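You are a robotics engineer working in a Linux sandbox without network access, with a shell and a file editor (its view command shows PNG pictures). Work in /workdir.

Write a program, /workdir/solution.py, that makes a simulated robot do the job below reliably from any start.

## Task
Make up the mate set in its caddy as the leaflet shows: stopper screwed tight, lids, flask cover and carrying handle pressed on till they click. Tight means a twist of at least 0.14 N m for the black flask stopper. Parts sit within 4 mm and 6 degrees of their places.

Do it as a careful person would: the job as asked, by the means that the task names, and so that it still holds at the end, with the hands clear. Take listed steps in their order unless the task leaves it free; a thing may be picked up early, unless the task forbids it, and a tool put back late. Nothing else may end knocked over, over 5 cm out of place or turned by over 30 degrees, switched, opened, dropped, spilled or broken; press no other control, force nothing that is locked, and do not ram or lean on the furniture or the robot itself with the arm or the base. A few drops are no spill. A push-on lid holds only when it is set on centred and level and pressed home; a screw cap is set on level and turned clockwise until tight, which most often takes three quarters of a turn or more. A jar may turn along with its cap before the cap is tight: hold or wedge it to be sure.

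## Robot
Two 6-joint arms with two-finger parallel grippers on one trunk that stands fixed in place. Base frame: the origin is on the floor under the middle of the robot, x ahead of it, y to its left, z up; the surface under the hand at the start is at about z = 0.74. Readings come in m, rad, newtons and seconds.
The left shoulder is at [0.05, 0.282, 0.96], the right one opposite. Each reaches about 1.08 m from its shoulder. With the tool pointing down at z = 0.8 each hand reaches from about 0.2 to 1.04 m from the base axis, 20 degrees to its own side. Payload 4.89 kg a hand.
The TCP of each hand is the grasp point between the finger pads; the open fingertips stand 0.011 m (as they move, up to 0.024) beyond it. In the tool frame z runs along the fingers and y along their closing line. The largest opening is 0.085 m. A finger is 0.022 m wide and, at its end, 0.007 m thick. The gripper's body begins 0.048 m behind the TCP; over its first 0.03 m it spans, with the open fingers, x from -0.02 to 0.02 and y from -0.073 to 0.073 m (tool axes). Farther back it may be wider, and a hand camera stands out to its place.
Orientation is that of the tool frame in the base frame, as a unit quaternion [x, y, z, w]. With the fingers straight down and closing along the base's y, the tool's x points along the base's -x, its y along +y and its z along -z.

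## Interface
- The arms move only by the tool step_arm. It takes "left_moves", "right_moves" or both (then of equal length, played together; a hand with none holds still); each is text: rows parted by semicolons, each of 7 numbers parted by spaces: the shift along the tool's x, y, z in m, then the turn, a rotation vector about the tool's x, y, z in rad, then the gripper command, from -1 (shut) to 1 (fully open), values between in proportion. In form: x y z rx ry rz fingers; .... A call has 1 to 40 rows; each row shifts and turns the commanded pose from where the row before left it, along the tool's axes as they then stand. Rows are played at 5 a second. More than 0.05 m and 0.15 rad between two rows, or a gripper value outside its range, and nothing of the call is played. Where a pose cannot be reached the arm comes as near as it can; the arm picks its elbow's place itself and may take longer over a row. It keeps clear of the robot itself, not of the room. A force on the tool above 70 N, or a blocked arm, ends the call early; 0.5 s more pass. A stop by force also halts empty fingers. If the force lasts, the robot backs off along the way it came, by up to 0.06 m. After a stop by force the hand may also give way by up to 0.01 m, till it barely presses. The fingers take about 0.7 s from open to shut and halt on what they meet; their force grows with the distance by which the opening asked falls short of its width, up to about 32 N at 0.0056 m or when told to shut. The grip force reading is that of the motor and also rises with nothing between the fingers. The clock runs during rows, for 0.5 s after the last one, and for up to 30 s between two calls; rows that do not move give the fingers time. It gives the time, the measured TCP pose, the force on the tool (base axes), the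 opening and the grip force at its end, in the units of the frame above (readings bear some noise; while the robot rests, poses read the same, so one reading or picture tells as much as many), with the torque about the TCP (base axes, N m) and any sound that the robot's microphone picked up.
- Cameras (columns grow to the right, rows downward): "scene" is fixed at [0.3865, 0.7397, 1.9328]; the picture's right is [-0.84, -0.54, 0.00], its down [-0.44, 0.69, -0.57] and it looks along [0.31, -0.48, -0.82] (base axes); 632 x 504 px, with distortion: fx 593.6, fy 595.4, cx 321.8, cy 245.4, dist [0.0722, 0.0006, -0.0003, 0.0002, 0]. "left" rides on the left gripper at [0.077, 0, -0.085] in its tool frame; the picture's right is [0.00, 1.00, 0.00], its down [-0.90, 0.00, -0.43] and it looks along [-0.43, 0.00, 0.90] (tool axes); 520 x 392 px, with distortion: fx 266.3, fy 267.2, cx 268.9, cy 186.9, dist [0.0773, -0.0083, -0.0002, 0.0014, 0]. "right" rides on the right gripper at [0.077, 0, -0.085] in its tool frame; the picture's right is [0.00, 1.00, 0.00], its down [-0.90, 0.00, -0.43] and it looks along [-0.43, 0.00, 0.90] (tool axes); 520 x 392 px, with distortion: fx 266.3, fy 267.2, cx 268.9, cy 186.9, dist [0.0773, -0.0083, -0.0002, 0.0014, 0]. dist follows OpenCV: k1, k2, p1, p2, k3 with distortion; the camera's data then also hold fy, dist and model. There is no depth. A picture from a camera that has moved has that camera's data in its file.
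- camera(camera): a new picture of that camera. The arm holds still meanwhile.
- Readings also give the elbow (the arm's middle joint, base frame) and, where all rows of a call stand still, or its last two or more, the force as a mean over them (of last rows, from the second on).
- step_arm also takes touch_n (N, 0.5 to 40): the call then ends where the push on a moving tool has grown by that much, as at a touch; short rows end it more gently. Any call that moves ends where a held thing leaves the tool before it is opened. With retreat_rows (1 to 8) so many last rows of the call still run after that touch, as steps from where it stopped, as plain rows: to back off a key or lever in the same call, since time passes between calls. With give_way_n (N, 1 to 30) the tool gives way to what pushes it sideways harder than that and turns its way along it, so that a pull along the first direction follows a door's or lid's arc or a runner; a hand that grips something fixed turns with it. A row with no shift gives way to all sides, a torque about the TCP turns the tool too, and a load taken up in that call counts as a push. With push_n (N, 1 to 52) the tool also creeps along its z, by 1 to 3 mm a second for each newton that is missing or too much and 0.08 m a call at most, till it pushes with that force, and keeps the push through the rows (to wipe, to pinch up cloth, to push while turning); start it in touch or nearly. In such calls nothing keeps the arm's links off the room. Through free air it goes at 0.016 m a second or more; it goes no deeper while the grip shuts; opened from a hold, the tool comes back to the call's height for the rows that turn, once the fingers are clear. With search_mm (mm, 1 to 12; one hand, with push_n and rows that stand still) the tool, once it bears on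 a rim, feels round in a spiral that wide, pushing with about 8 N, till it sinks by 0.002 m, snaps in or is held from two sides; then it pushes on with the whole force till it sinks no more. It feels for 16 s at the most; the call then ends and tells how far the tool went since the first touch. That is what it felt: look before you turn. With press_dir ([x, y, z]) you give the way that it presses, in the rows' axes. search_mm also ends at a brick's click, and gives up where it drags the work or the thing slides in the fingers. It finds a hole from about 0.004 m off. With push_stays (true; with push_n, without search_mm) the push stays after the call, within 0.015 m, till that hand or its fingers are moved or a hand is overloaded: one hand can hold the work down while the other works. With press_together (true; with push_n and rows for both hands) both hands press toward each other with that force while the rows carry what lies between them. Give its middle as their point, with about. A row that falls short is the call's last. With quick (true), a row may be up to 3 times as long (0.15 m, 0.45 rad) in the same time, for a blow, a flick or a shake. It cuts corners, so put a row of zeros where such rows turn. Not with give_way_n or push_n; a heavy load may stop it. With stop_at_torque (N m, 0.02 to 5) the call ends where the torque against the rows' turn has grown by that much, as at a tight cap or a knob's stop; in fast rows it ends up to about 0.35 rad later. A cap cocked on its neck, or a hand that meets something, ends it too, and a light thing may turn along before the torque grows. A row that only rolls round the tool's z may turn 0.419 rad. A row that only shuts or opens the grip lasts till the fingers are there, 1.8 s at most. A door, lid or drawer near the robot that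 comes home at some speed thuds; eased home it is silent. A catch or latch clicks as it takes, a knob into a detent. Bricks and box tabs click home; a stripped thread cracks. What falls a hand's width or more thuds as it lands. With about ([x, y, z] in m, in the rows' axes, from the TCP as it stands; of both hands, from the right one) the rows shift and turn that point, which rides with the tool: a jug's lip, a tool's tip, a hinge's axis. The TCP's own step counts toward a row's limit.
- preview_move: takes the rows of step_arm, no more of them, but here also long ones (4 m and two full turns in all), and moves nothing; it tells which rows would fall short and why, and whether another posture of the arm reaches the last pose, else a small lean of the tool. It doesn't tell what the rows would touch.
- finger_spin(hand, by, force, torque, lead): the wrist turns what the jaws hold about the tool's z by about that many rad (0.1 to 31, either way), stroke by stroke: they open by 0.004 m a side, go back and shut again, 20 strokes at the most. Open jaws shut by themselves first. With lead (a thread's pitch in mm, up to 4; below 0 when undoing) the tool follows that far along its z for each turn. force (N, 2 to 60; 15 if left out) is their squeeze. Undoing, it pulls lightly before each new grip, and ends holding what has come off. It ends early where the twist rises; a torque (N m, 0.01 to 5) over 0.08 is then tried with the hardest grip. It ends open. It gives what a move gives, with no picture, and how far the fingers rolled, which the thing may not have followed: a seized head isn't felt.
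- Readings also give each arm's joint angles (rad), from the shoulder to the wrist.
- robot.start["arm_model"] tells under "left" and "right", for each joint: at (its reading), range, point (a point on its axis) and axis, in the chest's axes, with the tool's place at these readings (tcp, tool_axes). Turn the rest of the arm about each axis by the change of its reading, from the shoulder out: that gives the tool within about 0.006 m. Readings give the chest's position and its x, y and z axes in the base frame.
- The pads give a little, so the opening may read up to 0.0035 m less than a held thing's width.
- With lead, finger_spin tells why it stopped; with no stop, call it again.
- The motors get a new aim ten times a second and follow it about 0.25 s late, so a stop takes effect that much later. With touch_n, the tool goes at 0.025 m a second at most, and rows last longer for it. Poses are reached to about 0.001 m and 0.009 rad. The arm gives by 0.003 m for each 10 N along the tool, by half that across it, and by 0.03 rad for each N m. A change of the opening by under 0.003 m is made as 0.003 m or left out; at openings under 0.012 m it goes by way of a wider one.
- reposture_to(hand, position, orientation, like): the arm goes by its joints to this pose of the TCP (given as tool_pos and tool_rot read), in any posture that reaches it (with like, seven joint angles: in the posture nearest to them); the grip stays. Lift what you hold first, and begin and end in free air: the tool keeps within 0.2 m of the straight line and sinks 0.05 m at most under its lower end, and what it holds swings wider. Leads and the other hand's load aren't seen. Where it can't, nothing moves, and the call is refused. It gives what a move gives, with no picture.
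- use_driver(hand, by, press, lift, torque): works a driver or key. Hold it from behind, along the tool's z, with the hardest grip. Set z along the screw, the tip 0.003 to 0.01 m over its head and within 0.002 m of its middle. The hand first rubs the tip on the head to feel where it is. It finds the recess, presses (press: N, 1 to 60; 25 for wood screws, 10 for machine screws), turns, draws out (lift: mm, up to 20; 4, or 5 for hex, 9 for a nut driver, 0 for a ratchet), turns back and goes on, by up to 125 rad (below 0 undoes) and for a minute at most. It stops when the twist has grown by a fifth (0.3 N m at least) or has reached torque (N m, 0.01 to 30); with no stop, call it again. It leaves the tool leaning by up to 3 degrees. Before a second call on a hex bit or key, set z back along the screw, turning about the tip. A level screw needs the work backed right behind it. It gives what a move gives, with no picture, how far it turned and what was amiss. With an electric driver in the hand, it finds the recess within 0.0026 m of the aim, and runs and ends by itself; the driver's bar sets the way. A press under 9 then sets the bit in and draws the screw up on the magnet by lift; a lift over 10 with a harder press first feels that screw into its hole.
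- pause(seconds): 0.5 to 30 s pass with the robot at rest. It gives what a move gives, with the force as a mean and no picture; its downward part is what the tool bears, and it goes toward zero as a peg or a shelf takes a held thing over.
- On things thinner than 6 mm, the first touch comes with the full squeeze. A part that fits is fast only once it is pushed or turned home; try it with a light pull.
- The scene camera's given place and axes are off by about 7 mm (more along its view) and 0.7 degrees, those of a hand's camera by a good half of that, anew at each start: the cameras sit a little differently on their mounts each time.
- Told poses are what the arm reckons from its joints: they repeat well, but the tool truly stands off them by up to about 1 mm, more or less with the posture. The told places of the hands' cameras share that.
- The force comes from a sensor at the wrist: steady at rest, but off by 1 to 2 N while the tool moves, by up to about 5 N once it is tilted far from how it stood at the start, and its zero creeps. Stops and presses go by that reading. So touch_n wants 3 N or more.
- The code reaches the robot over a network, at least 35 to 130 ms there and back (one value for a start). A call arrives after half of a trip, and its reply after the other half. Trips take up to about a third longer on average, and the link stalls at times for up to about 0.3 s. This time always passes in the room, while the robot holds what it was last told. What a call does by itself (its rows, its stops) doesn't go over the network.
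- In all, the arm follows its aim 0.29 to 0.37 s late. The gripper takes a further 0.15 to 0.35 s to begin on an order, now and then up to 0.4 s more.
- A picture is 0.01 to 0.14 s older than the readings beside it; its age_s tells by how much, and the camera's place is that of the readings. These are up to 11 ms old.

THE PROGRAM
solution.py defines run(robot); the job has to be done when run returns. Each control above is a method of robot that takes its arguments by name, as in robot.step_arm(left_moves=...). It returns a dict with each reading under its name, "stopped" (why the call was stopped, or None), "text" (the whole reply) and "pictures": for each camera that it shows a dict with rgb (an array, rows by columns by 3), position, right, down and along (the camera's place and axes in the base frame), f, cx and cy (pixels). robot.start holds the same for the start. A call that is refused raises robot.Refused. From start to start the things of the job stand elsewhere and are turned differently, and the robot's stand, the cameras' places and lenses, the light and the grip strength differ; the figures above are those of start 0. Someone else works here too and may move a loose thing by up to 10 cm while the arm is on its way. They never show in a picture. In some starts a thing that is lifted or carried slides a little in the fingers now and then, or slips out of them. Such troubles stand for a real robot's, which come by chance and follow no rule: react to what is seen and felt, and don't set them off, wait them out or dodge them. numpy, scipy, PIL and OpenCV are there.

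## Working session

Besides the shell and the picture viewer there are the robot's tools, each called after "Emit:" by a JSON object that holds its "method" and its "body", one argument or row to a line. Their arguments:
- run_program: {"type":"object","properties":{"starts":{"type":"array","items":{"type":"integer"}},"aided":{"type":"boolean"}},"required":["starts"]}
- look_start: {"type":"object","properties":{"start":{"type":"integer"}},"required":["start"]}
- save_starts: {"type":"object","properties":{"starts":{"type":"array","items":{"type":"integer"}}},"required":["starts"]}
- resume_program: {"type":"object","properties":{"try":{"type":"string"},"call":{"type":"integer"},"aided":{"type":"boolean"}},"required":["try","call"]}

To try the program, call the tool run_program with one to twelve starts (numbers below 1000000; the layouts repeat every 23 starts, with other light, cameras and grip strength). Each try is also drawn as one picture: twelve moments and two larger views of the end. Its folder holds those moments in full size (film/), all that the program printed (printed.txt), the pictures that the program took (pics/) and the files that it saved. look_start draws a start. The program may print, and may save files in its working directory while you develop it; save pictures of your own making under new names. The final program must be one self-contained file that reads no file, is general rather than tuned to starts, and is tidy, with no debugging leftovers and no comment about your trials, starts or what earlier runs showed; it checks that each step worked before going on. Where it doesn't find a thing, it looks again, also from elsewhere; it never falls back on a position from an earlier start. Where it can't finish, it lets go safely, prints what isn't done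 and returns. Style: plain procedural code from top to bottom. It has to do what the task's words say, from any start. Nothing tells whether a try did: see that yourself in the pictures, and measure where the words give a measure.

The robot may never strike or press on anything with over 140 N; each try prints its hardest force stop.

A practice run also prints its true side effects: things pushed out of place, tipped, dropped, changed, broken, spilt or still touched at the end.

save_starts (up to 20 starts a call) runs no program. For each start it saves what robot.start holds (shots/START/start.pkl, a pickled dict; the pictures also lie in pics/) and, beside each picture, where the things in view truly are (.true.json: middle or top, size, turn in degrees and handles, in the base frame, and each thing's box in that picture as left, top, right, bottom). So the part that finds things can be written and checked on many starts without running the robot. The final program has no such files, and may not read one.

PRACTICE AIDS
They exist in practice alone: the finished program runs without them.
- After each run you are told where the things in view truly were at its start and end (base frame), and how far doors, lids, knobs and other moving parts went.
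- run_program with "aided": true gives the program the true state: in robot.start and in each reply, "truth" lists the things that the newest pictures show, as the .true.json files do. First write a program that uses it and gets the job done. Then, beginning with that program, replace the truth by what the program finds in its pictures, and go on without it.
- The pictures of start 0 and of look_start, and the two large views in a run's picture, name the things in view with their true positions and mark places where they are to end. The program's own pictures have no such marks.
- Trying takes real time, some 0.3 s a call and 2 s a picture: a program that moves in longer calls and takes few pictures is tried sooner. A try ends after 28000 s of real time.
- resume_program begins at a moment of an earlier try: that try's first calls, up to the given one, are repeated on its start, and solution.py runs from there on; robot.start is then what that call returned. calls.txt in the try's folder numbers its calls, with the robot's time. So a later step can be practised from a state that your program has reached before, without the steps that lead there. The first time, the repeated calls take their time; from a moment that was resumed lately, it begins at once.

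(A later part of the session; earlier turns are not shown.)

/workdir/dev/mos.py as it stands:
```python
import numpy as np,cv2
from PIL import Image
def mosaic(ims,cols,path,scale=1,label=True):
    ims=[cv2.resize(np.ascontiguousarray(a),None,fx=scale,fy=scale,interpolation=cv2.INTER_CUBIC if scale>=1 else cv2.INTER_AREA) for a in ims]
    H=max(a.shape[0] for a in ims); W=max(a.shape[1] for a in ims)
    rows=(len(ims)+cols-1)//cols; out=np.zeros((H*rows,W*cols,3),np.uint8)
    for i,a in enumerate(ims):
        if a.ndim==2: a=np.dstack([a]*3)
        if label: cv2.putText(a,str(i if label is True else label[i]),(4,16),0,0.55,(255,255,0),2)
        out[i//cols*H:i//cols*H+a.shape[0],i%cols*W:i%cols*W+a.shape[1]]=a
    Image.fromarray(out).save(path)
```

```bash
cd /workdir/dev; cat p6_find.py; cat p8_plan.py
```

```text
# ---------------------------------------------------------------- finding things

def skin_marks(view, m, T, things):
    """The visible skin points of a model in the room, their colours, and how squarely the camera sees them."""
    points = apply(T, m['skin'])
    rays = camera_of(view)[:3, 3] - points
    square = dot(m['normals'] @ T[:3, :3].T, rays) / np.linalg.norm(rays, axis=1) - 0.15
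    front = np.flatnonzero(square > 0)
    front = front[in_sight(view, points[front], things)]
    return points[front], m['colours'][front], square[front]


def suits(view, points, colours):
    chart, spots = shades(view), np.rint(pixels(view, apply(inverse(camera_of(view)), points))).astype(int)
    match = chart[np.clip(spots[..., 1], 0, chart.shape[0] - 1), np.clip(spots[..., 0], 0, chart.shape[1] - 1), colours] / 255
    return np.where(colours == COLOURS.index('steel'), 0.45 + 0.4 * match, match)


def judge(views, name, T):
    """How well the pictures bear out a thing at that pose.

    Gives the number of its edge points in sight, the share of them that lie on an edge, the share of its skin that
    has the right colour, and the evidence of both together.
    """
    m, edges, matches, weights, ways = MODELS[name], [[]], [[]], [[]], [np.zeros((0, 2))]
    for view in views:
        things = {**world, **view['loads'], name: T}
        _, spots, normals = edge_marks(view, m, T, things)
        apart = np.unique(spots // 3 @ [1, 1000], return_index=True)[1]
        camera, spots, normals = camera_of(view), spots[apart], normals[apart]
        blur = np.clip(0.25 / np.linalg.norm(apply(T, m['centre']) - camera[:3, 3]), 0.9, 1.6) + 0.5 * (m['kind'] == 'board')
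        offsets, clear = nearest_edges(view, spots, normals, 2 if blur < 1.2 else 3)
        edges.append(clear * np.exp(-0.5 * (offsets / blur) ** 2))
        ways.append(normals @ camera[:2, :2].T)
        points, colours, square = skin_marks(view, m, T, things)
        matches.append(suits(view, points, colours))
        weights.append(square)
    edges, matches, weights, ways = map(np.concatenate, (edges, matches, weights, ways))
    facing_each = (ways @ np.array([compass(a)[:2] for a in circle(12) / 2]).T) ** 4
    return dict(count=len(edges), edges=edges.sum() / (len(edges) + 1), colour=(matches @ weights + 1) / (weights.sum() + 2),
                weakest=((edges @ facing_each + 0.5) / (facing_each.sum(0) + 1)).min(),
                evidence=(edges - 0.35).sum() + 1.5 * (matches - 0.5) @ weights)


def table_edge():
    return world['table'][0, 3]


def ground(points):
    """The height of the table or of the board on it under each point."""
    heights = np.full(points.shape[:-1], world['table'][2, 3])
    for name in ('left board', 'right board'):
        if name in world:
            local = apply(inverse(world[name]), points)
            heights[(np.abs(local[..., :2]) < MODELS[name]['halves'][0, :2]).all(-1)] = world[name][2, 3]
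    return heights


def settle(m, R, point, places):
    """Poses of a model, turned by R, that rest on the ground with that point of the model over each of the places."""
    hull = (m['hull'] - point) @ R[:3, :3].T
    feet = hull[hull[:, 2] < hull[:, 2].min() + 0.012]
    feet = np.vstack([feet[::len(feet) // 40 + 1], feet[feet[:, 2].argmin()]])
    poses = np.tile(R, (len(places), 1, 1))
    poses[:, :3, 3] = places - R[:3, :3] @ point
    poses[:, 2, 3] += (ground(places[:, None] + feet) - places[:, None, 2] - feet[:, 2]).max(1)
    return poses


def attitudes(m):
    """The ways in which a thing of this kind may stand or lie."""
    def around(count, tilt, span=2 * np.pi):
        return [turn(Z * (a - np.pi) * span / 2 / np.pi) @ turn(tilt) for a in circle(count)]

    if m['kind'] == 'board':
        return around(18, Z * 0, np.pi / 2)
    if m['kind'] == 'leaflet':
        return around(12, Y * 0.52, np.pi / 3)
    if m['kind'] == 'caddy':
        return around(48, Z * 0)
    if m['kind'] == 'plate':
        return around(8, Y * np.pi / 2, np.pi / 2) + around(12, Z * 0, np.pi)
    if m['kind'] == 'arch':
        return around(60, X * np.pi / 2)
    lying = around(int(np.clip(m['reach'] / 0.0025, 12, 36)), Y * np.pi / 2)
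    if m['size'] < 0.01:
        return lying
    return [np.eye(4), turn(X * np.pi)] + around(5, Y * 0.33) + (around(8, Y * 1.05) if m['reach'] < 0.04 else []) + lying


def likely_places(name, views, count):
    """Places on the table at which several views show a patch of the thing's colour."""
    m, places = MODELS[name], table_grid(0.006)
    if m['kind'] == 'leaflet':
        return [np.array([1.16, y, ground(places[:1])[0] + 0.1]) for y in np.arange(-0.3, 0.45, 0.1)]
    places[:, 2] = ground(places) + min(m['size'], 0.025)
    votes, voters = np.zeros((2, len(places)))
    for view in views:
        camera = camera_of(view)
        size = m['size'] * view['focus'][0] / (camera[2, 3] - world['table'][2, 3])
        chart = shades(view)[..., COLOURS.index(m['colour'])] / 255
        inner, outer = (cv2.blur(chart, (int(size * k) | 1,) * 2) for k in (1.4, 4))
        backdrop = cv2.blur(shades(view)[..., :2].sum(2) / 255, (int(size * 4) | 1,) * 2)
        spots = pixels(view, apply(inverse(camera), places))
        seen = in_frame(view, spots) & (value_at(shades(view)[..., 0], spots) > 0)
        votes += seen * value_at((inner - 0.8 * outer) * (0.25 + backdrop), spots)
        voters += seen
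    votes /= voters + 1
    for known, T in world.items():
        if known not in (name, 'table') and MODELS[known].get('kind') != 'board':
            which = np.flatnonzero(votes > 0.02)
            votes[which[distance(MODELS[known], apply(inverse(T), places[which])) < 0.01]] = 0
    found = []
    while len(found) < count and votes.max() > 0.02:
        peak = place = places[votes.argmax()]
        for _ in range(4):
            weights = (np.linalg.norm(places - place, axis=1) < 0.8 * min(m['reach'], 0.15)) * (votes > 0.4 * votes.max())
            place = weights @ places / weights.sum()
        found.append(place)
        for spent in (peak, place):
            votes[np.linalg.norm(places - spent, axis=1) < max(0.04, 0.7 * m['reach'])] = 0
    return found


def best_views(views, point, count):
    """The views that show that point, the nearest first."""
    showing = [view for view in views if in_sight(view, point[None] + Z * 0.02, {})[0]]
    return sorted(showing, key=lambda view: np.linalg.norm(camera_of(view)[:3, 3] - point))[:count]


def patch_of(m):
    """The skin points that have a model's main colour."""
    return m['skin'][m['colours'] == COLOURS.index(m['colour'])]


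def rough_poses(name, views, place):
    """Tries the thing in every attitude round a place; returns the best pose for each attitude, the best first."""
    m = MODELS[name]
    patch = patch_of(m)
    anchor = patch.mean(0)
    span = np.clip(0.5 * np.linalg.norm(patch - anchor, axis=1).max(), 0.02, 0.06)
    ticks = np.linspace(-span, span, 2 * int(np.clip(span / 0.0039, 4, 9)) + 1)
    places = place + np.stack(np.meshgrid(ticks, ticks, 0), -1).reshape(-1, 3)
    trials = []
    for R in attitudes(m):
        poses = settle(m, R, anchor, places)
        if m['kind'] == 'board':
            poses[:, 2, 3] = world['table'][2, 3] + 0.011
        T, scores = poses[len(poses) // 2], np.zeros(len(poses))
        shifts = poses[:, None, :3, 3] - T[:3, 3]
        for view in views:
            points, _, normals = edge_marks(view, m, T, {name: T})
            skip = len(points) // 50 + 1
            spots = pixels(view, apply(inverse(camera_of(view)), points[::skip] + shifts))
            blur = 2 + (span > 0.05) + 2 * (np.linalg.norm(camera_of(view)[:3, 3] - place) < 0.3)
            scores += (ridge_support(view, spots, normals[::skip], int(blur)) - 0.25).sum(1) * skip
            points, colours, square = skin_marks(view, m, T, {name: T})
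            skip = len(points) // 40 + 1
            scores += (suits(view, points[::skip] + shifts, colours[::skip]) - 0.5) @ square[::skip] * skip
        trials.append((scores.max(), poses[scores.argmax()]))
    return [T for _, T in sorted(trials, key=lambda trial: -trial[0])]


def headroom(name, T):
    """How far each point of a thing stands over the ground."""
    points = apply(T, MODELS[name]['hull'])
    return points[:, 2] - ground(points)


def refine(name, views, T, spans):
    """The pose near T that suits the views best without sinking into the ground."""
    if MODELS[name]['kind'] in ('board', 'caddy', 'leaflet'):
        return fit(views, {name: (T, FLAT)}, spans)[name]
    T = fit(views, {name: (T, FREE)}, spans)[name]
    for _ in range(2):
        depth = world['table'][2, 3] - apply(T, MODELS[name]['hull'])[:, 2].min()
        depth = max(depth, -np.percentile(headroom(name, T), 3))
        if depth > 0.001:
            T = fit(views, {name: (pose(Z * depth) @ T, FREE * [1, 1, 0.001, 1, 1, 1])}, (3, 2))[name]
    return T


def convincing(verdict):
    return verdict['count'] > 12 and verdict['edges'] > 0.4 and verdict['weakest'] > 0.23 and verdict['colour'] > 0.45


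def plausible(name, T):
    """Whether a thing could rest there: on something, and not deep in anything."""
    m = MODELS[name]
    if m['kind'] == 'board':
        return True
    points, lowest = apply(T, m['hull']), np.percentile(headroom(name, T), 1)
    gaps = {known: distance(MODELS[known], apply(inverse(U), points)) for known, U in world.items()
            if known != name and 'kind' in MODELS[known]}
    touches = min([lowest] + [gap.min() for gap in gaps.values()]) < 0.006
    if name in ('stopper', *POURERS):
        gaps.pop(STEPS[name][0], None)
    return lowest > -0.006 and touches and not any(
        (gap < -0.002).mean() > 0.4 or (m['size'] > 0.01 and np.median(gap) < 0.001) for gap in gaps.values())


def findings(name, views, poses, spans):
    """Those of the poses that hold up when they are refined, each with its evidence and the verdict on it."""
    found = []
    for T in poses:
        T = refine(name, views, T, spans)
        verdict = judge(views, name, T)
        if convincing(verdict) and plausible(name, T):
            found.append(dict(verdict, evidence=verdict['evidence'] / len(views), pose=T))
    return found


def adopt_best(name, found):
    if found:
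        world[name] = max(found, key=lambda finding: finding['evidence'])['pose']
    return bool(found)


def search(name, views, guesses=()):
    """Looks for a thing in the views, first at the guesses and then everywhere. Notes its pose if it is found."""
    m, found = MODELS[name], []
    for guess in guesses:
        near = best_views(views, apply(guess, m['centre']), 4)
        found += findings(name, near, [guess], (5, 3, 2, 2)) if near else []
    for place in [] if found else likely_places(name, views, 5):
        near, spans = best_views(views, place, 4), (9, 6, 3, 2) if m['reach'] > 0.1 else (5, 3, 2, 2)
        found += findings(name, near, rough_poses(name, near, place)[:4], spans) if near else []
        if any(finding['weakest'] > 0.6 for finding in found):
            break
    return adopt_best(name, found)


# ---------------------------------------------------------------- choosing grips

STANDOFF = 0.07     # the hand comes to a grip, and leaves it, from this far back along its fingers
LIFT = 0.06         # and lifts a thing off, and lowers it, from this high up
WAY_IN = [(0, STANDOFF * k) for k in (0, 0.25, 0.55, 1)] + [(up, STANDOFF) for up in (0.025, 0.05, 0.08, 0.12)]
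ENDWISE = pose([0, 0, 0.038]) @ turn(X * np.pi / 2)
ROUND_BAR = [pose(Z * 0.204) @ turn(X * a) @ pose(-Z * 0.204) for a in (-1.57, -1.2, -0.8, 0.8, 1.2, 1.57)]
GRIPS = {   # width; height on the axis that the pads hold, its distance from their tips and from their middle (mm); cost; axes
    'flask': [(55.2, 112, 16, 0, 0), (55.2, 85, 12, 0, 0.2), (55.2, 100, 6, 0, 0.5), (55.2, 50, 8, 0, 0.9)],
    'mate': [(56.4, 68, 16, 0, 0), (56.4, 70, 6, 4, 0.3), (55.2, 45, 8, 0, 0.6)],
    'stopper': [(40, 22, 6, 0, 0), (40, 21, 4, 5, 0.2), (40, 22, 10, 0, 0.3), (40, 17, 4, -4, 0.6)],
    'cover': [(55.2, 24, 15, 0, 0), (55.2, 26, 6, 4, 0.3)],
    'straw': [(6.6, 132, 14, 0, 0), (6.6, 78, 3, 0, 0.5)],
    'brush': [(11.6, 105, 14, 0, 0), (11.6, 95, 4, 0, 0.5)],
    'handle': [(19.8, 204, 13, 0, 0), (19.8, 204, 7, 0, 0.3), *[(19.8, 204, 6, 0, 1, site) for site in ROUND_BAR]],
    'caddy': [(9, 36, 12, 0, 0, flat(0, 0.0355 * s, 0, yaw)) for s in BOTH for yaw in (0, np.pi)],
    **dict.fromkeys(('green tin', 'red tin'), [(55.2, 56, 13, 0, 0), (55.2, 56, 6, 4, 0.3), (55.2, 40, 8, 0, 0.6),
                                               (55.2, 22, 5, 0, 0.9), (76, 10, 6, 0, 2.5, ENDWISE)]),
    **dict.fromkeys(('green lid', 'red lid'), [(56.8, 22, 14, 0, 0), (56.8, 24, 6, 4, 0.3)]),
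    **dict.fromkeys(DIVIDERS, [(68.6, 56, 12, 0, 0), (68.6, 57, 4, 5, 0.3), (68.6, 54, 1.9, 6, 0.6),
                               (6, 54, 14, 0, 0.7, turn(Z * np.pi / 2))]),
    **dict.fromkeys(POURERS, [(17.6, 19, 6.5, 0, 0), (17.6, 18, 4, 6, 0.2), (48.8, 9.5, 4, 0, 0.8)])}

failed_grips = []


def grips_for(name, steepest):
    """Tool poses in a thing's axes, each with the width there and a cost, the cheapest first.

    A kind of grip that has gone wrong twice costs more.
    """
    grips = []
    for (width, height, depth, aside, cost, *site), degrees in itertools.product(GRIPS[name], range(-150, 151, 5)):
        pitch, balls = np.radians(degrees), gripper_balls(width * MM)
        pads = pose([-np.sign(pitch) * aside * MM, 0, depth * MM - fingertip(width * MM)])
        G = (site[0] if site else STILL) @ facing(Z * height * MM, 0, pitch) @ pads
        if angle(G[:3, 2], -Z) < np.radians(steepest + 1) and (cost < 1 or abs(degrees) <= 40):
            if (distance(MODELS[name], apply(G, balls[:, :3])) - balls[:, 3]).min() > -0.0012:
                alike = sum(known == name and np.abs(difference(G, H)) @ [70, 70, 70, 2, 2, 2] < 1 for known, H in failed_grips)
                grips.append((G, width * MM, cost + abs(pitch) + 0.1 * (pitch > 0) + max(alike - 1, 0)))
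    return sorted(grips, key=lambda grip: grip[2])


def twins(name, T):
    """The poses in which a thing looks the same as at T."""
    count = {'round': 96, 'caddy': 1}.get(MODELS[name]['kind'], 2)
    return np.array([T @ turn(Z * a) for a in circle(count)])


def ease_of(q):
    """How far the joints are from their limits."""
    return np.minimum(np.minimum(q - LOWEST, HIGHEST - q).min(-1), 0.5) - 0.05 * np.abs(q[..., 5])


def least_room(hand, tools, shifts, width, things):
    """For each tool pose, the least room at those shifts (up, and back along the fingers) from it that the arm reaches."""
    if not len(tools):
        return np.zeros(0)
    poses = np.concatenate([pose(Z * up) @ tools @ pose(-Z * back) for up, back in shifts])
    room = np.where(reaches(hand, poses), clearance(hand, poses, width, None, things), 0.04)
    return room.reshape(len(shifts), -1).min(0)


def best_stance(hand, name, T, G, width):
    """How the hand best stands at grip G of a thing at T: its merit, the room it has, its pose and its opening."""
    tools = twins(name, T) @ G
    tools = tools[reaches(hand, tools) & reaches(hand, tools @ pose(-Z * STANDOFF)) & reaches(hand, pose(Z * LIFT) @ tools)]
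    tools = tools[::len(tools) // 25 + 1]
    others = {known: U for known, U in world.items() if known != name and not (name == 'caddy' and known in packed)}
    best, shut = (-1, -1, None, None), np.full(len(tools), 0.04)
    for shifts in ([(0, 0)], [(0.03, 0), (0.07, 0)], [(0.05, 0), (0.1, 0), (0.13, 0), (0.17, 0)]):
        shut = np.minimum(shut, least_room(hand, tools, shifts, width, others))
        tools, shut = tools[shut > 0], shut[shut > 0]
    for spare in (0.024, 0.014, 0.007) if len(tools) else ():
        opening = min(width + spare, WIDEST)
        room = least_room(hand, tools, WAY_IN, opening, {**others, name: T})
        merit = np.minimum(room, 0.01) + 0.5 * np.minimum(shut, 0.01) + 0.004 * ease_of(joints(hand, tools))
        k = merit.argmax()
        if merit[k] > best[0]:
            best = (merit[k], min(room[k], shut[k]), tools[k], opening)
        if best[1] > 0.008:
            break
    return best


def plan_move(name, start, goals, steepest):
    """The best way to take a thing at start and leave it at the first of the goals that can be served; or None."""
    grips = grips_for(name, steepest)
    taking = functools.lru_cache(None)(lambda k, hand: best_stance(hand, name, start, *grips[k][:2]))
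    for goal in goals:
        best = None
        for (k, (G, width, cost)), hand in itertools.product(enumerate(grips), HANDS):
            if best and best['merit'] > 0.012 - 0.006 * cost:
                break
            take = taking(k, hand)
            leave = best_stance(hand, name, goal, G, width) if take[1] > 0.001 else take
            merit = min(take[0], leave[0]) + 0.1 * max(take[0], leave[0]) - 0.006 * cost
            if min(take[1], leave[1]) > 0.001 and (not best or merit > best['merit']):
                best = dict(merit=merit, hand=hand, name=name, width=width, take=inverse(start) @ take[2], opening=take[3],
                            grip=G, goal=goal)
                best.update(leave=leave[2] @ inverse(G), parting=leave[3], room=(take[1], leave[1]))  # DEV
        if best:
            return best


def caddy_places(now):
    """Poses for the caddy at which the hands reach their parts' places; with room round it and off the edge at first."""
    m, places = MODELS['caddy'], []
    others = {name: T for name, T in world.items() if name not in ['table', 'caddy', *packed]}
    for x, y, k in np.ndindex(9, 31, 10):
        T = flat(table_edge() + 0.07 + 0.01 * x, 0.01 * y - 0.12, world['table'][2, 3], (k // 5 - 0.5) * np.pi + (k % 5 - 2) * 0.15)
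        points = apply(T, m['edges'][::5, :3])
        far = max(np.linalg.norm(apply(T, [-X * end, X * end])[:, :2] - arms[hand]['base'][:2], axis=1).max()
                  for hand, end in zip(HANDS, (0.102, 0.07)))
        if points[:, 0].min() > table_edge() + 0.02 and far < 0.9:
            cost = 3 * max(far - 0.86, 0) - min(T[0, 3], 0.74) + 0.01 * abs(k % 5 - 2) + 0.004 * abs(difference(now, T)[5])
            places.append((cost, T, points))
    gaps = gap_to_things(np.array([points for _, _, points in places]), np.zeros(len(places[0][2])), others)
    merits = [np.minimum(gap, 0.03) * 4 - cost for gap, (cost, _, _) in zip(gaps, places)]
    return [places[k][1] for k in np.argsort(merits)[::-1] if gaps[k] > 0.008][:8]


def free_poses(name, R, near, count):
    """Poses in which a thing, turned by R, rests on level ground within easy reach and with room round it; the best first."""
    m, places = MODELS[name], table_grid(0.015)
    right, left = sorted(world.get(board, STILL)[1, 3] for board in FIXTURES[:2])
    places = places[(places[:, 0] > table_edge() + 0.06) & (places[:, 0] < 0.95) & (places[:, 1] > right - 0.06) & (places[:, 1] < left + 0.1)]
    poses = settle(m, R, m['centre'], places)
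    points = m['hull'][::len(m['hull']) // 60 + 1] @ R[:3, :3].T + poses[:, None, :3, 3]
    body = points if name != 'handle' else patch_of(m)[::9] @ R[:3, :3].T + poses[:, None, :3, 3]
    under = ground(np.concatenate([body + compass(a) * (0.008 + 0.022 * (name == 'handle')) for a in circle(4)], 1))
    others = {known: T for known, T in world.items() if known not in (name, 'table')}
    marks = np.vstack([apply(T, MODELS[known]['hull']) for known, T in others.items()])
    marks = marks[marks[:, 2] > ground(marks) + 0.003]
    room = cKDTree(marks[:, :2]).query(points[..., :2])[0].min(1)
    out = np.min([np.linalg.norm(places[:, :2] - arm['base'][:2], axis=1) for arm in arms.values()], axis=0)
    merit = np.minimum(room, 0.06) - 0.04 * np.linalg.norm((places - near)[:, :2], axis=1) - np.maximum(out - 0.83, 0)
    merit[(np.ptp(under, axis=1) > 0) | (room < 0.01) | (points[..., 0].min(1) < table_edge() + 0.02)] = -np.inf
    found = []
    while len(found) < count and np.isfinite(merit.max()):
        found.append(poses[merit.argmax()])
        merit[np.linalg.norm(places - places[merit.argmax()], axis=1) < 0.06] = -np.inf
    return found


def resting_poses(name, now):
    """Poses in which a thing can be left: upright, or else lying with its top towards the robot; at need from 0.012 m up."""
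    if name == 'caddy':
        return caddy_places(now)
    poses = [] if name in RACKS else free_poses(name, STILL, now[:3, 3], 6)
    for a in (0, -0.7, 0.7, -1.57, 1.57):
        R = turn(Z * (a - np.pi / 2)) @ turn(X * np.pi / 2) if name == 'handle' else turn(Z * a) @ turn(-Y * np.pi / 2)
        poses += free_poses(name, R, now[:3, 3], 6 if name == 'handle' else 3)
    return poses + [pose(Z * 0.012) @ T for T in poses if T[2, 2] < 0.5]


def plan_aside(name):
    return plan_move(name, world[name], resting_poses(name, world[name]), 150)


def plan_fetch(name):
    """The move that takes a part to its place (it is marked as direct), or else one that leaves it handier; or None."""
    goals = caddy_places(world[name]) if name == 'caddy' else [seat_of(name)]
    for steepest in [45 if name == 'caddy' else STEPS[name][4]] + [90] * (name in RACKS):
        plan = plan_move(name, world[name], goals, steepest)
        if plan:
            return dict(plan, direct=True)
    return plan_aside(name)


def plan_clearing(name, planner):
    """A move that takes away a loose thing which keeps the planner from finding a move for a part; or None."""
    hull, lifted = apply(world[name], MODELS[name]['hull']), {}
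    loose = [known for known in LOOSE[1:] if known in world and known != name and known not in packed]
    loose.sort(key=lambda known: distance(MODELS[known], apply(inverse(world[known]), hull)).min() + 0.15 * (known in RACKS))
    for known in loose:
        lifted[known] = world.pop(known)
        if planner(name):
            world.update(lifted)
            return plan_aside(known)
    world.update(lifted)


def boxed_in():
    """The parts that the hands could no longer fetch once those before them stand in the caddy."""
    before, found = dict(world), []
    for name in STEPS:
        if name in world and STEPS[name][0] in world:
            found += [] if name in RACKS or plan_fetch(name) else [name]
            world[name] = seat_of(name)
    world.update(before)
    return found


def plan_screwing():
    """Which hand holds the flask, its pose, and the poses through which the other hand can turn the stopper."""
    flask, best = world['flask'], (0, None, None, None)
    tops = np.array([facing(flask[:3, 3] + Z * (0.147 + fingertip(0.04)), yaw) for yaw in circle(24)])
    others = {name: T for name, T in world.items() if name not in ('flask', 'stopper')}
    for helper in HANDS:
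        worker = other(helper)
        turns = tops[np.argsort(-arms[worker]['side'] * joints(worker, tops)[:, 5])]
        free, balls = clearance(worker, turns, 0.056, None, others) > 0.008, arm_balls(worker, turns, 0.056, None)
        grips = [facing(Z * height, 0, lean) for height in (0.093, 0.1) for lean in (1.4, 1.3)]
        for tool in np.concatenate([twins('flask', flask)[::4] @ G for G in grips]) if free.any() else ():
            room = clearance(helper, tool @ np.array([pose(-Z * STANDOFF * k) for k in (0, 0.3, 0.6, 1.2)]), 0.075, None, world).min()
            if room > 0.003:
                apart = gap_to_arm(*balls, helper, tool, 0.055)
                clear = np.flatnonzero(free & (apart > 0.018))
                stroke = max(np.split(clear, np.flatnonzero(np.diff(clear) > 1) + 1), key=len)[1:16]
                merit = min(room, 0.008) + 0.0005 * len(stroke) + 0.004 * ease_of(joints(helper, tool)) + 0.3 * np.median(apart)
                if len(stroke) > 4 and merit > best[0]:
                    best = (merit, helper, tool, turns[stroke])
    if not best[1]:
        raise Trouble('there is no way to hold the flask and turn its stopper')
    return best[1:]
```

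```bash
cd /workdir/dev; cat p5_see.py; cat lab.py; cat sub.py
```

```text
# ---------------------------------------------------------------- pictures

def make_view(hand, picture):
    """A picture with everything that is needed to draw the models into it."""
    u, _, v = np.linalg.svd(np.column_stack([picture['right'], picture['down'], picture['along']]))
    view = dict(hand=hand, focus=np.array([picture['f'], picture['fy']]), middle=np.array([picture['cx'], picture['cy']]),
                bend=picture['dist'], image=cv2.GaussianBlur(picture['rgb'].astype(np.float32), (0, 0), 0.6))
    view = taken_from(view, pose(picture['position'], u @ v) @ inverse(CAMERA))
    view['glare'] = view['image'][..., 0] > 244
    view['image'] *= 160 / table_colour(view)
    return view


def taken_from(view, tool):
    """The view with its hand and load at that tool pose, and with balls for its fingers and for the other arm."""
    arm, partner = arms[view['hand']], other(view['hand'])
    own = gripper_balls(arm['width'])
    own = own[own[:, 3] < 0.015]
    middles, radii = arm_balls(partner, arms[partner]['at'][None], arms[partner]['width'], None)
    ahead = apply(inverse(tool @ CAMERA), middles[0])
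    theirs = np.c_[middles[0], radii * 0.9][(ahead[:, 2] > 0.08) & (ahead[:, 2] > 0.6 * np.abs(ahead[:, :2]).max(1))]
    return dict(view, tool=tool, width=arm['width'], balls=np.vstack([np.c_[apply(tool, own[:, :3]), own[:, 3]], theirs]),
                loads={a['held']: (tool if a is arm else a['at']) @ a['hold'] for a in arms.values() if a['held']})


def table_colour(view):
    """The colour in which the table top shows; it is the white balance of the picture."""
    points = table_grid(0.012)
    points = points[(points[:, 0] < 1.02) & (np.abs(points[:, 1] - 0.08) < 0.42)] + Z * world['table'][2, 3]
    samples = value_at(view['image'], pixels(view, apply(inverse(camera_of(view)), points[in_sight(view, points, {})])))
    samples = samples[(np.abs(samples / (samples[:, 1:2] + 1) - [1, 1, 0.95]) < 0.11).all(1) & (samples[:, 1] > 60)]
    if len(samples) > 40:
        arms[view['hand']]['white'] = np.median(samples, axis=0)
    return arms[view['hand']]['white']


def table_grid(step):
    return np.stack(np.meshgrid(np.arange(0.61, 1.17, step), np.arange(-0.62, 0.8, step), 0), -1).reshape(-1, 3)


def camera_of(view):
    return view['tool'] @ arms[view['hand']]['camera']


def pixels(view, points):
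    """Where points, given in the camera's axes, lie in the picture."""
    depth = np.maximum(points[..., 2], 0.01)
    x, y = points[..., 0] / depth, points[..., 1] / depth
    r = np.minimum(x * x + y * y, 3)
    k1, k2, p1, p2 = view['bend'][:4]
    gain = 1 + r * (k1 + k2 * r) + 2 * (p1 * y + p2 * x)
    return np.stack([x * gain + p2 * r, y * gain + p1 * r], -1) * view['focus'] + view['middle']


def in_frame(view, spots):
    height, width = view['image'].shape[:2]
    return (spots[..., 0] > 4) & (spots[..., 1] > 4) & (spots[..., 0] < width - 5) & (spots[..., 1] < height - 20)


def in_sight(view, points, things):
    """Which points of the room the view shows, with the fingers and the things (name: pose) in the way."""
    camera = camera_of(view)
    eye, local = camera[:3, 3], apply(inverse(camera), points)
    seen = in_frame(view, pixels(view, local)) & (local[:, 2] > 0.03)
    which = np.flatnonzero(seen)
    if not len(which):
        return seen
    far = np.linalg.norm(points[which] - eye, axis=1, keepdims=True)
    rays = (points[which] - eye) / far

    def passes(middles, radii):
        ahead = rays @ (middles - eye).T
        along = np.minimum(np.maximum(ahead, 0), far)
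        return along * (along - 2 * ahead) < radii ** 2 - dot(middles - eye, middles - eye)

    free = ~passes(view['balls'][:, :3], view['balls'][:, 3] + 0.0015).any(1)
    solid = [(MODELS[name], T) for name, T in things.items() if 'kind' in MODELS[name]]
    close = passes(np.array([apply(T, m['centre']) for m, T in solid]).reshape(-1, 3), np.array([m['reach'] for m, _ in solid]))
    for k in np.flatnonzero(close.any(0)):
        near, back = np.flatnonzero(free & close[:, k]), inverse(solid[k][1])
        free[near] = ~hidden(solid[k][0], apply(back, points[which[near]]), apply(back, eye), -0.0003)
    seen[which] = free
    return seen


def edge_marks(view, m, T, things):
    """The visible edge points of a model: where they are in the room and the picture, and the edges' normals there."""
    camera = camera_of(view)
    points, ways, real = outline(m, apply(inverse(T), camera[:3, 3]))
    if things is not None:
        real &= in_sight(view, apply(T, points), things)
    points, ways = points[real], ways[real]
    local = apply(inverse(camera) @ T, points)
    spots = pixels(view, local)
    ahead = pixels(view, apply(inverse(camera) @ T, points + ways * 1e-4)) - spots
    length = np.linalg.norm(ahead, axis=1)
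    keep = length * local[:, 2] / view['focus'][0] > 0.25e-4
    return apply(T, points[keep]), spots[keep], ahead[keep, ::-1] * [1, -1] / length[keep, None]


def nearest_edges(view, spots, normals, span):
    """How far along its normal each spot lies from an edge of the picture, and how clear that edge is (0 to 1)."""
    if not len(spots):
        return np.zeros(0), np.zeros(0)
    ticks = np.arange(-span - 1, span + 1.01, 0.5)
    across = spots[:, None] + normals[:, None] * ticks[:, None]
    profile = 0
    for shift in (-1.5, 0, 1.5):
        grid = (across + normals[:, None, ::-1] * [-shift, shift]).astype(np.float32)
        profile = profile + cv2.remap(view['image'], grid, None, cv2.INTER_LINEAR, borderMode=cv2.BORDER_REPLICATE) / 3
    slope = np.linalg.norm(profile[:, 2:] - profile[:, :-2], axis=2)
    before, here, after = slope[:, :-2], slope[:, 1:-1], slope[:, 2:]
    merit = ((here >= after) & (here > before)) * np.sqrt(here) * np.exp(-0.5 * (ticks[2:-2] / span) ** 2)
    best = np.arange(len(spots)), merit.argmax(1)
    a, b, c = before[best], here[best], after[best]
    offsets = ticks[2:-2][best[1]] + np.clip(0.25 * (a - c) / np.minimum(a - 2 * b + c, -1e-6), -0.25, 0.25)
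    return offsets, (merit[best] > 0) * b * b / (b * b + 100)


def pads_model(width):
    """The edges of the finger pads, which stand at known places in every picture of a hand."""
    tip, half, edges = fingertip(width) / MM, width / 2 / MM, []
    for s in BOTH:
        edges += [line([x, s * (half + y), tip - 35], [x, s * (half + y), tip - 6], 3)
                  for x, y in ((11.2, 1.5), (11.2, 6.6), (-10.5, -0.1))]
        edges.append(line([11.2, s * (half + 2.3), tip - 38.5], [11.2, s * (half + 6), tip - 38.5], 1))
        edges.append(line([-5, s * half, tip - 1.4], [5, s * half, tip - 1.4], 2))
    return model(edges=edges)


def fit(views, priors, spans, mounts=(), pivot=None):
    """Moves things till their edges meet those of the pictures, and returns their poses.

    priors gives for each name a pose and by how much it may be off: three shifts and three turns, about its middle
    or in the axes of the pivot. The camera mounts of the hands in mounts are corrected along with them.
    """
    names = list(priors) + list(mounts)
    frames = {name: pose(apply(T, MODELS[name]['centre'])) if pivot is None else pivot for name, (T, _) in priors.items()}
    stiffness = np.concatenate([priors[name][1] for name in priors] + [MOUNT_PLAY] * len(mounts)) ** -2.0
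    state = np.concatenate([np.zeros(6)] * len(priors) + [difference(CAMERA, arms[hand]['camera']) for hand in mounts]).reshape(-1, 6)

    def poses():
        return {name: F @ nudge(state[k]) @ inverse(F) @ priors[name][0] for k, (name, F) in enumerate(frames.items())}

    for span in spans:
        rows, misses, weights, now = [], [], [], poses()
        for view in views:
            camera, calibrating = camera_of(view), view['hand'] in mounts
            marks = {name: edge_marks(view, MODELS[name], T, {**world, **view['loads'], **now}) for name, T in now.items()}
            if calibrating:
                marks['pads'] = edge_marks(view, pads_model(view['width']), view['tool'], None)
            for name, (points, spots, normals) in marks.items():
                offsets, clear = nearest_edges(view, spots, normals, span)
                local = apply(inverse(camera), points)
                pull = np.c_[normals, -dot(normals, local[:, :2]) / local[:, 2]] * view['focus'][0] / local[:, 2:]
                row = np.zeros((len(points), len(names), 6))
                if name in frames:
                    own = pull @ camera[:3, :3].T @ frames[name][:3, :3]
                    row[:, names.index(name)] = np.c_[own, np.cross(apply(inverse(frames[name]), points) - state[names.index(name), :3], own)]
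                if calibrating:
                    row[:, names.index(view['hand'])] = -np.c_[pull, np.cross(local, pull)]
                rows.append(row.reshape(len(points), 6 * len(names)))
                misses.append(offsets)
                weights.append(clear)
        rows, misses, weights = np.vstack(rows), np.concatenate(misses), np.concatenate(weights)
        step = np.zeros(state.size)
        for width in (1, 0.6, 0.4, 0.3, 0.3):
            weighted = rows.T * weights / (1 + ((misses - rows @ step) / (span * width)) ** 2) ** 2
            step = np.linalg.solve(weighted @ rows + np.diag(stiffness), weighted @ misses - stiffness * state.ravel())
        state += step.reshape(-1, 6)
        for hand in mounts:
            arms[hand]['camera'] = CAMERA @ nudge(state[names.index(hand)])
    return poses()


PALETTE = [   # as in COLOURS: log brightness, log red / green and log blue / green against the table, and their play
    (-0.05, 0.0, 0.0, 0.25, 0.022, 0.025), (-0.05, 0.22, -0.29, 0.25, 0.05, 0.055), (-0.8, 0.44, -0.33, 0.38, 0.08, 0.14),
    (-0.85, -0.2, 0.29, 0.3, 0.1, 0.1), (-0.6, -0.26, -0.52, 0.4, 0.1, 0.17), (-0.5, 0.95, -0.08, 0.5, 0.2, 0.14),
    (-0.3, 0.29, -1.15, 0.2, 0.06, 0.35), (0.33, 0.05, 0.02, 0.15, 0.04, 0.04), (-1.0, 0.08, 0.0, 0.38, 0.05, 0.05),
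    (-0.25, 0.14, -0.12, 0.3, 0.06, 0.09), (-1.4, 0.3, -0.12, 0.3, 0.09, 0.07)]
MOUNT_PLAY = np.array([0.005, 0.005, 0.005, 0.012, 0.012, 0.012])
FLAT = np.array([0.02, 0.02, 0.0003, 0.001, 0.001, 0.2])
FREE = np.array([0.01, 0.01, 0.01, 0.3, 0.3, 0.3])


def value_at(chart, spots):
    spots = np.rint(spots).astype(int)
    return chart[np.clip(spots[..., 1], 0, chart.shape[0] - 1), np.clip(spots[..., 0], 0, chart.shape[1] - 1)]


def as_bytes(layers):
    return np.dstack([np.clip(layer * 255 + 0.5, 1, 255).astype(np.uint8) for layer in layers])


def shades(view):
    """For each pixel, how well it suits each of the colours (1 to 255; 0 on the fingers)."""
    if 'shades' not in view:
        r, g, b = np.moveaxis(np.log((view['image'] + 1) / 160), 2, 0)
        warmth = np.where(view['glare'], np.maximum(r - g, 0.8 * (g - b)), r - g)
        features = np.log(view['image'].mean(2) / 160 + 0.01), warmth, b - g
        odds = []
        for shade in PALETTE:
            off = sum(((value - mean) / play) ** 2 for value, mean, play in zip(features, shade[:3], shade[3:]))
            odds.append((1 + off / 4) ** -4 / float(np.sqrt(np.prod(shade[3:]))))
        share = dict(zip(COLOURS, odds / (sum(odds) + 0.002)))
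        share['steel'], share['white'] = share['steel'] + share['white'], share['white'] + share['steel'] / 3
        share['dark'], share['brown'] = share['dark'] + share['brown'] + share['black'], share['brown'] + share['dark']
        view['shades'] = as_bytes(list(share.values()))
        local = apply(inverse(camera_of(view)), view['balls'][:, :3])
        sizes = view['balls'][:, 3] / np.maximum(local[:, 2], 0.01) * view['focus'][0]
        fingers = np.zeros(r.shape, np.uint8)
        for spot, size in zip(np.rint(pixels(view, local)).astype(int).tolist(), sizes):
            cv2.circle(fingers, spot, int(size * 1.1 + 4), 1, -1)
        view['shades'][fingers > 0] = 0
    return view['shades']


def ridges(view, blur):
    """For eight directions of the normal, how clear an edge there is near each pixel."""
    if ('ridges', blur) not in view:
        gx, gy = (cv2.Sobel(view['image'], cv2.CV_32F, *d) / 8 for d in ((1, 0), (0, 1)))
        xx, xy, yy = (np.einsum('ijk,ijk->ij', a, b) for a, b in ((gx, gx), (gx, gy), (gy, gy)))
        clear, normal = (xx + yy) / (xx + yy + 100), np.arctan2(2 * xy, xx - yy)
        layers = [cv2.GaussianBlur(clear * np.exp(4.3 * (np.cos(normal - float(a)) - 1)), (0, 0), blur) for a in circle(8)]
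        view['ridges', blur] = as_bytes([layer * blur / 1.2 for layer in layers])
    return view['ridges', blur]


def ridge_support(view, spots, normals, blur):
    layer = np.rint(np.arctan2(normals[:, 1], normals[:, 0]) * 8 / np.pi).astype(int) % 8
    chart = ridges(view, blur)
    x, y = (np.clip(np.rint(spots[..., k]).astype(int), 0, chart.shape[1 - k] - 1) for k in (0, 1))
    return chart[y, x, layer] / 255


def find_mount(hand, views):
    """Finds from the finger pads where the camera sits on the hand."""
    arms[hand]['camera'] = CAMERA
    ticks = np.arange(-14, 14.1, 1) * MM
    shifts = np.stack(np.meshgrid(ticks, ticks, ticks[::2]), -1).reshape(-1, 3)
    support = 0
    for view in views:
        points, _, normals = edge_marks(view, pads_model(view['width']), view['tool'], None)
        local = apply(inverse(camera_of(view)), points[::2])
        support = support + ridge_support(view, pixels(view, local - shifts[:, None]), normals[::2], 1.5).mean(1)
    arms[hand]['camera'] = CAMERA @ pose(shifts[support.argmax()])
    fit(views, {}, (3, 2, 2), [hand])
# dev helpers: load the sources and saved surveys
import pickle,sys,time,glob,json
sys.path.insert(0,'/workdir/dev'); sys.path.insert(0,'/workdir')
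for f in sorted(glob.glob('/workdir/dev/p[0-9]_*.py')): exec(compile(open(f).read(),f,'exec'))
exec(open('/workdir/dev/devtail.py').read())
from mos import mosaic
import os
def truth(i):
    d={}
    for c in ['scene','left','right']:
        for t in json.load(open(f'/workdir/shots/{i%23}/pics/000_{c}.true.json'))['things']: d[(t['name'],tuple(t['centre']))]=t
    return list(d.values())
SHORT={'mate caddy':'caddy','caddy divider':'divider','slim blue flask':'flask','small wooden mate':'mate','steel mate straw':'straw','straw brush':'brush','green yerba tin':'green tin','red sugar tin':'red tin','white pourer':'pourer','black flask stopper':'stopper','steel flask cover':'cover','green tin lid':'green lid','red tin lid':'red lid'}
SURV=[23,24,25,27,29,30,33,34,35,43,44,45]
def load(n):
    D=pickle.load(open(f'/workdir/runs/008_start{n}/views.pkl','rb')); world.clear()
    for hand,side in zip(HANDS,(1,-1)):
        arms[hand]=dict(side=side,base=np.array([0.06,0.42*side,0.96]),grip=1.0,offset=np.zeros(3),held=None,hold=None,clicked=False,camera=CAMERA,width=0.085,at=facing([0.5,0.5*side,1.1],0),white=np.full(3,160.),told=np.eye(4))
    world['table']=pose([0,0,0.74]); V=[]
    for p in D['views'][1:]:
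        arms[p['hand']]['width']=p['w']; V.append(make_view(p['hand'],p))
    return V
def overlay(v,things=None,scale=2,crop=None,pads=True):
    im=cv2.resize(np.clip(v['image'],0,255).astype(np.uint8),None,fx=scale,fy=scale,interpolation=cv2.INTER_CUBIC)
    al={**world,**v['loads'],**(things or {})}; S=[]
    for name,T in (things or al).items():
        if 'kind' in MODELS[name]: S.append(edge_marks(v,MODELS[name],T,al)[1])
    if pads: S.append(edge_marks(v,pads_model(v['width']),v['tool'],None)[1])
    S=np.vstack(S)
    for u in S: cv2.circle(im,tuple(np.round(((u+0.5)*scale-0.5)*16).astype(int)),11,(0,255,255),-1,cv2.LINE_AA,4)
    if crop=='auto' and len(S):
        a=np.maximum(S.min(0)-12,0)*scale; b=(S.max(0)+12)*scale; im=im[int(a[1]):int(b[1]),int(a[0]):int(b[0])]
    elif crop and crop!='auto': im=im[int(crop[1]*scale):int(crop[3]*scale),int(crop[0]*scale):int(crop[2]*scale)]
    return im
def show(ims,cols=2,path='a',label=True): mosaic(ims,cols,f'/workdir/v/{path}.png',label=label)
np.set_printoptions(precision=1,suppress=True,linewidth=170)

def dec(p): return dict(p,rgb=cv2.imdecode(p['rgb'],1))
def tape(run):
    f=open(glob.glob(f'/workdir/runs/{run}*/tape.pkl')[0],'rb'); out={}
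    while True:
        try: e=pickle.load(f)
        except Exception: return out
        out[e[0]]=e
def restore(S):
    world.clear(); world.update(S['world']); world.pop('beyond',None); world['table']=world['table'] if world['table'][0,3] else pose([0.611,0.05,0.74]); packed.clear(); packed.update(S['packed'] if isinstance(S['packed'],dict) else {}); arms.clear(); arms.update(copy.deepcopy(S['arms']))
def view_at(tp,k,after=False):
    """the view of call k, with the state just before it (or that at the next picture)"""
    _,_,kw,r,S=tp[k]; restore(S); h=kw['camera']; v=make_view(h,dec(r['pictures'][h])); arms[h]['view']=v; arms[h]['at']=v['tool']
    return v
def sub(f,a,b):
    s=open('/workdir/dev/'+f).read(); assert s.count(a)==1,(f,a,s.count(a)); open('/workdir/dev/'+f,'w').write(s.replace(a,b))
def redef(f,name,text):
    """replaces the top-level function of that name"""
    import re
    s=open('/workdir/dev/'+f).read(); m=re.search(r'^def %s\(.*?(?=^\S|\Z)'%name,s,re.S|re.M); assert m,name
    tail='\n\n' if m.end()<len(s) else ''
    open('/workdir/dev/'+f,'w').write(s[:m.start()]+(text.strip('\n')+'\n'+tail if text else '')+s[m.end():])
```

```bash
cd /workdir/dev; cat pk.py; cat devtail.py; grep -h -A40 "==== handle" ../runs/023_start49/log.txt | cut -c1-200 | head -60
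```

```text
# pk.py RUN... : pecks needed per insertion, by part
import sys,re,glob,collections
by=collections.defaultdict(list)
for r in sys.argv[1:]:
  for f in sorted(glob.glob('/workdir/runs/%s_*/log.txt'%r)):
    name=None; n=0
    def flush(fail=False):
        global n
        if n: by[name.rstrip(' 123').replace('green ','').replace('red ','')].append('X' if fail else str(n))
        n=0
    for l in open(f):
        m=re.match(r'==== (.*) call',l)
        if m: flush(); name=m[1]
        if l.startswith('touch'): n+=1
        if 'does not go in' in l: flush(True)
    flush()
for k,a in by.items(): print(k.ljust(8),' '.join(a))


# ================================================================ DEV
import pickle, sys, time, traceback, copy, os
np.set_printoptions(precision=1, suppress=True, linewidth=200)
DEV = dict(calls=0, file=None, t=0, pics=0, robot=None, truth=None)


def log(*a):
    text = ' '.join('%.1f' % v if isinstance(v, float) else str(v) for v in a)
    if DEV['file']:
        DEV['file'].write(text + '\n'); DEV['file'].flush()
    else:
        print(text)


def dev_state():
    return dict(world=dict(world), packed=dict(packed), arms={h: {k: v for k, v in a.items() if k != 'view'} for h, a in arms.items()},
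                extra={k: copy.deepcopy(globals()[k]) for k in globals().get('DEV_EXTRA', ())}, calls=DEV['calls'])


def dev_checkpoint(label):
    log('==== %s call %d t %.0f' % (label, DEV['calls'], DEV['t']))
    if DEV['file']:
        pickle.dump(dev_state(), open('state_%d.pkl' % DEV['calls'], 'wb'))


def dev_verdict(what, name, A, B, v, axes=STILL):
    c = MODELS[name]['centre']
    d = axes[:3, :3].T @ (apply(B, c) - apply(A, c)) * 1000
    r = np.degrees(axes[:3, :3].T @ Rotation.from_matrix(B[:3, :3] @ A[:3, :3].T).as_rotvec())
    log('  %s %s' % (what, name), d, r, 'n%d e%.0f w%.0f c%.0f' % (v['count'], v['edges'] * 100, v['weakest'] * 100, v['colour'] * 100))


def dev_plan(p):
    t, l = world[p['name']] @ p['take'], p['leave'] @ p['grip']
    log('plan', p['name'], p['hand'], 'pitch %.0f lean %.0f/%.0f roll %.0f/%.0f open %.0f/%.0f room %.1f/%.1f' % (
        np.degrees(angle(p['grip'][:3, 2], -Z)), np.degrees(angle(t[:3, 2], -Z)), np.degrees(angle(l[:3, 2], -Z)),
        np.degrees(joints(p['hand'], t)[5]), np.degrees(joints(p['hand'], l)[5]), p['opening'] * 1000, p['parting'] * 1000,
        p['room'][0] * 1000, p['room'][1] * 1000), 'to', p['leave'][:3, 3] * 1000)


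def dev_report(views):
    for hand in HANDS:
        log('mount', hand, difference(CAMERA, arms[hand]['camera']) * 1000)
    for name in FIXTURES + LOOSE:
        if name not in world:
            log(name, 'MISSING'); continue
        T = world[name]; c = apply(T, MODELS[name]['centre']); v = judge(best_views(views, c, 4), name, T)
        log(' ', name, c * 1000, 'y%.0f T%.0f' % (np.degrees(heading(T)), np.degrees(angle(T[:3, 2], Z))),
            'n%d e%.0f w%.0f c%.0f' % (v['count'], v['edges'] * 100, v['weakest'] * 100, v['colour'] * 100))


def dev_truth(name):
    T = world[name]; c = apply(T, MODELS[name]['centre']); C = world['caddy']
    things = DEV['truth']['things'] if isinstance(DEV['truth'], dict) else DEV['truth']
    if not things:
        return
    mine = [t for t in things if SHORTS.get(t['name']) == name.rstrip(' 123')]
    if not mine:
        return
    t = min(mine, key=lambda t: np.linalg.norm(t['centre'] - c))
    k = [t for t in things if t['name'] == 'mate caddy']
    if k:
        C = flat(*k[0]['centre'][:2], 0.74, np.radians(k[0]['yaw'])) @ pose([0, 0.0105, 0])
    log('  TRUTH', t['name'], apply(inverse(C), t['centre']) * 1000, 'T', t['tilt'], 'ftz', t.get('foot_top_z'), 'est-true', (c - t['centre']) * 1000)


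DEV_EXTRA = ('done',)
SHORTS = {'mate caddy':'caddy','caddy divider':'divider','slim blue flask':'flask','small wooden mate':'mate','steel mate straw':'straw','straw brush':'brush','green yerba tin':'green tin','red sugar tin':'red tin','white pourer':'pourer','black flask stopper':'stopper','steel flask cover':'cover','green tin lid':'green lid','red tin lid':'red lid'}


def dev_true(name, T):
    c = apply(T, MODELS[name]['centre'])
    things = DEV['truth']['things'] if isinstance(DEV['truth'], dict) else DEV['truth']
    mine = [t for t in things or () if SHORTS.get(t['name']) == name.rstrip(' 123')]
    if mine:
        t = min(mine, key=lambda t: np.linalg.norm(t['centre'] - c))
        return 'est-true %s T%.0f/%d' % ((c - t['centre']) * 1000, np.degrees(angle(T[:3, 2], Z)), t['tilt'])
    return ''


def dev_held(hand, T):
    text = dev_true(arms[hand]['held'], T)
    if text: log('     held', text)


def dev_rest(name):
    log('     rest', name, apply(world[name], MODELS[name]['centre']) * 1000, dev_true(name, world[name]))


def dev_truth_host(name):
    text = dev_true(name, world[name])
    if text: log('     host', name, text)


def dev_twist():
    things = DEV['truth']['things'] if isinstance(DEV['truth'], dict) else DEV['truth']
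    log('   truth', [(t['name'][-7:], t['yaw'], t.get('foot_top_z')) for t in things or () if ('flask' in t['name'] and 'cover' not in t['name'])])


class Spy:
    def __init__(self, robot):
        self.robot, self.start, self.Refused = robot, robot.start, robot.Refused
        self.tape = open('tape.pkl', 'wb')
        self.save('start', {}, robot.start)

    def save(self, name, kw, reply):
        r = dict(reply)
        r['pictures'] = {c: dict(p, rgb=cv2.imencode('.png', p['rgb'])[1]) for c, p in (reply.get('pictures') or {}).items()} if name in ('camera', 'start') else {}
        pickle.dump((DEV['calls'], name, kw, r, dev_state() if name == 'camera' else None), self.tape); self.tape.flush()

    def __getattr__(self, name):
        def call(**kw):
            DEV['calls'] += 1
            try:
                reply = getattr(self.robot, name)(**kw)
            except self.robot.Refused as e:
                log('#%d REFUSED' % DEV['calls'], name, str(e)); raise
            self.save(name, kw, reply)
            DEV['t'] = reply.get('t', DEV['t'])
            if name == 'camera':
                log('#%d pic %s' % (DEV['calls'], kw['camera']))
                DEV['truth'] = reply.get('truth')
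                return reply
            hand = kw.get('hand') or ('left' if 'left_moves' in kw else 'right')
            opts = {k: v for k, v in kw.items() if not k.endswith('_moves') and k not in ('press_dir', 'hand')}
            extra = [l for l in reply['text'].split('\n') if l and not l.startswith(('left_', 'right_', 't:', 'chest', 'truth')) and 'joints allow' not in l and not l.startswith(('hardest press', 'stops so far'))]
            extra = [l.split('; the commanded')[0].replace('the force on the tool changed by as much as was asked', 'touch').replace('stopped in row', 'stop').replace(' (left hand)', '').replace(' (right hand)', '') for l in extra]
            if opts or extra or reply['stopped']:
                log('#%d t%.0f %s %s' % (DEV['calls'], DEV['t'], name[:4], hand[0]), opts, 'F', np.array(reply[hand + '_force']),
                    'M', np.array(reply[hand + '_moment']) * 100, 'w%.1f' % (reply[hand + '_gripper_width'] * 1000), ' | '.join(extra)[:400])
            return reply
        return call


real_run = run


def run(robot):
    DEV['file'] = open('log.txt', 'w')
    t0 = time.process_time()
    try:
        if RESUME:
            S = pickle.load(open(RESUME, 'rb'))
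            world.update(S['world']); packed.update(S['packed']); arms.update(S['arms']); DEV['calls'] = S['calls']
            for k, v in S['extra'].items():
                globals()[k].clear(); (globals()[k].update if isinstance(v, (dict, set)) else globals()[k].extend)(v)
            for a in arms.values():
                a.setdefault('clicked', False)
            spy = Spy(robot)
            if 'left_tool_pos' in robot.start:
                note_readings(robot.start, HANDS)
            for h in HANDS:
                look(spy, h)
            ENTRY(spy)
        else:
            real_run(Spy(robot))
    except Exception:
        log(traceback.format_exc()); print(traceback.format_exc()[-500:])
    log('END t %.0f cpu %.0f' % (DEV['t'], time.process_time() - t0))
    print('t %.0f cpu %.0f packed %d troubles %d' % (DEV['t'], time.process_time() - t0, len(packed), open('log.txt').read().count('TROUBLE')))
==== handle call 443 t 935
plan handle right pitch 0 lean 0/0 roll -14/-54 open 44/44 room 12.1/12.1 to [742. -50. 758.]
#447 pic right
  near handle [-1.6  0.4 -0. ] [0.5 0.4 0.1] n137 e77 w45 c76
#449 t951 step r {'touch_n': 6} F [0.9 0.1 0.4] M [ 0. 12.  0.] w44.4 
#450 pic right
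  near handle [-1.   0.3 -0.1] [ 0.1  0.7 -0.1] n241 e75 w41 c78
width 19.6 19.8
grip off [-0.3 -0.  -0.1 -0.  -7.1 -2.6]
#453 pic right
  load0 handle [0.1 0.  0.1] [-0.   0.   0.1] n71 e67 w42 c74
#455 pic right
  load0 handle [-0.1  0.2 -0.2] [-0. -0.  0.] n72 e68 w37 c80
  near caddy [1.2 1.3 0.1] [-0.  -0.  -0.2] n187 e73 w67 c64
#458 pic right
  load0 handle [-0.2  0.1 -0.2] [-0. -0. -0.] n72 e70 w37 c81
     host caddy est-true [-0.   0.2  0.1] T0/0
#460 t969 step r {'touch_n': 5} F [ 1.1  0.4 -0.2] M [-5. 17.  1.] w19.6 
touch (0, 0) -5.0 [-0.  0. -5.  0.  0. -0.]
#461 t971 step r {'push_n': 12} F [-0.4  1.3 12.2] M [-24.  25.   0.] w19.6 
pressed 12 -17.8
#462 t972 step r {'push_n': 18} F [-1.7 -0.3 17.5] M [-20.  24.   0.] w19.6 
pressed 18 -17.8
#463 t974 step r {'push_n': 24} F [-2.   0.9 23. ] M [-11.  27.  -4.] w19.6 
pressed 24 -17.9
#466 pic right
  near caddy [ 0.  -0.   0.2] [0. 0. 0.] n225 e76 w70 c79
  near handle [0.9 0.6 0. ] [0.  0.  0.2] n133 e17 w9 c33
TROUBLE the handle does not sit in its place
#467 t979 step l {} F [-0.1  0.3  0. ] M [-4.  1.  0.] w35.2 heard: thud, thud
#471 pic left
#473 pic left
#475 pic left
#477 pic left
#479 pic left
#481 pic left
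#484 pic right
#486 pic right
#488 pic right
#490 pic right
#492 pic right
--
==== handle call 494 t 1052
TROUBLE the handle is not to be seen
#499 pic left
#501 pic left
#503 pic left
#505 pic left
#507 pic left
#509 pic left
#511 pic left
#514 pic right
#516 pic right
#518 pic right
#520 pic right
#522 pic right
#524 pic right
  near left board [-0.5 -0.1 -0.5] [-0.1 -0.1 -0. ] n821 e76 w68 c87
  near right board [-0.1 -0.1  0. ] [ 0.3 -0.3  0.1] n468 e89 w87 c85
  near caddy [-0.2  0.   0.2] [-0. -0.  0.] n999 e71 w64 c81
```

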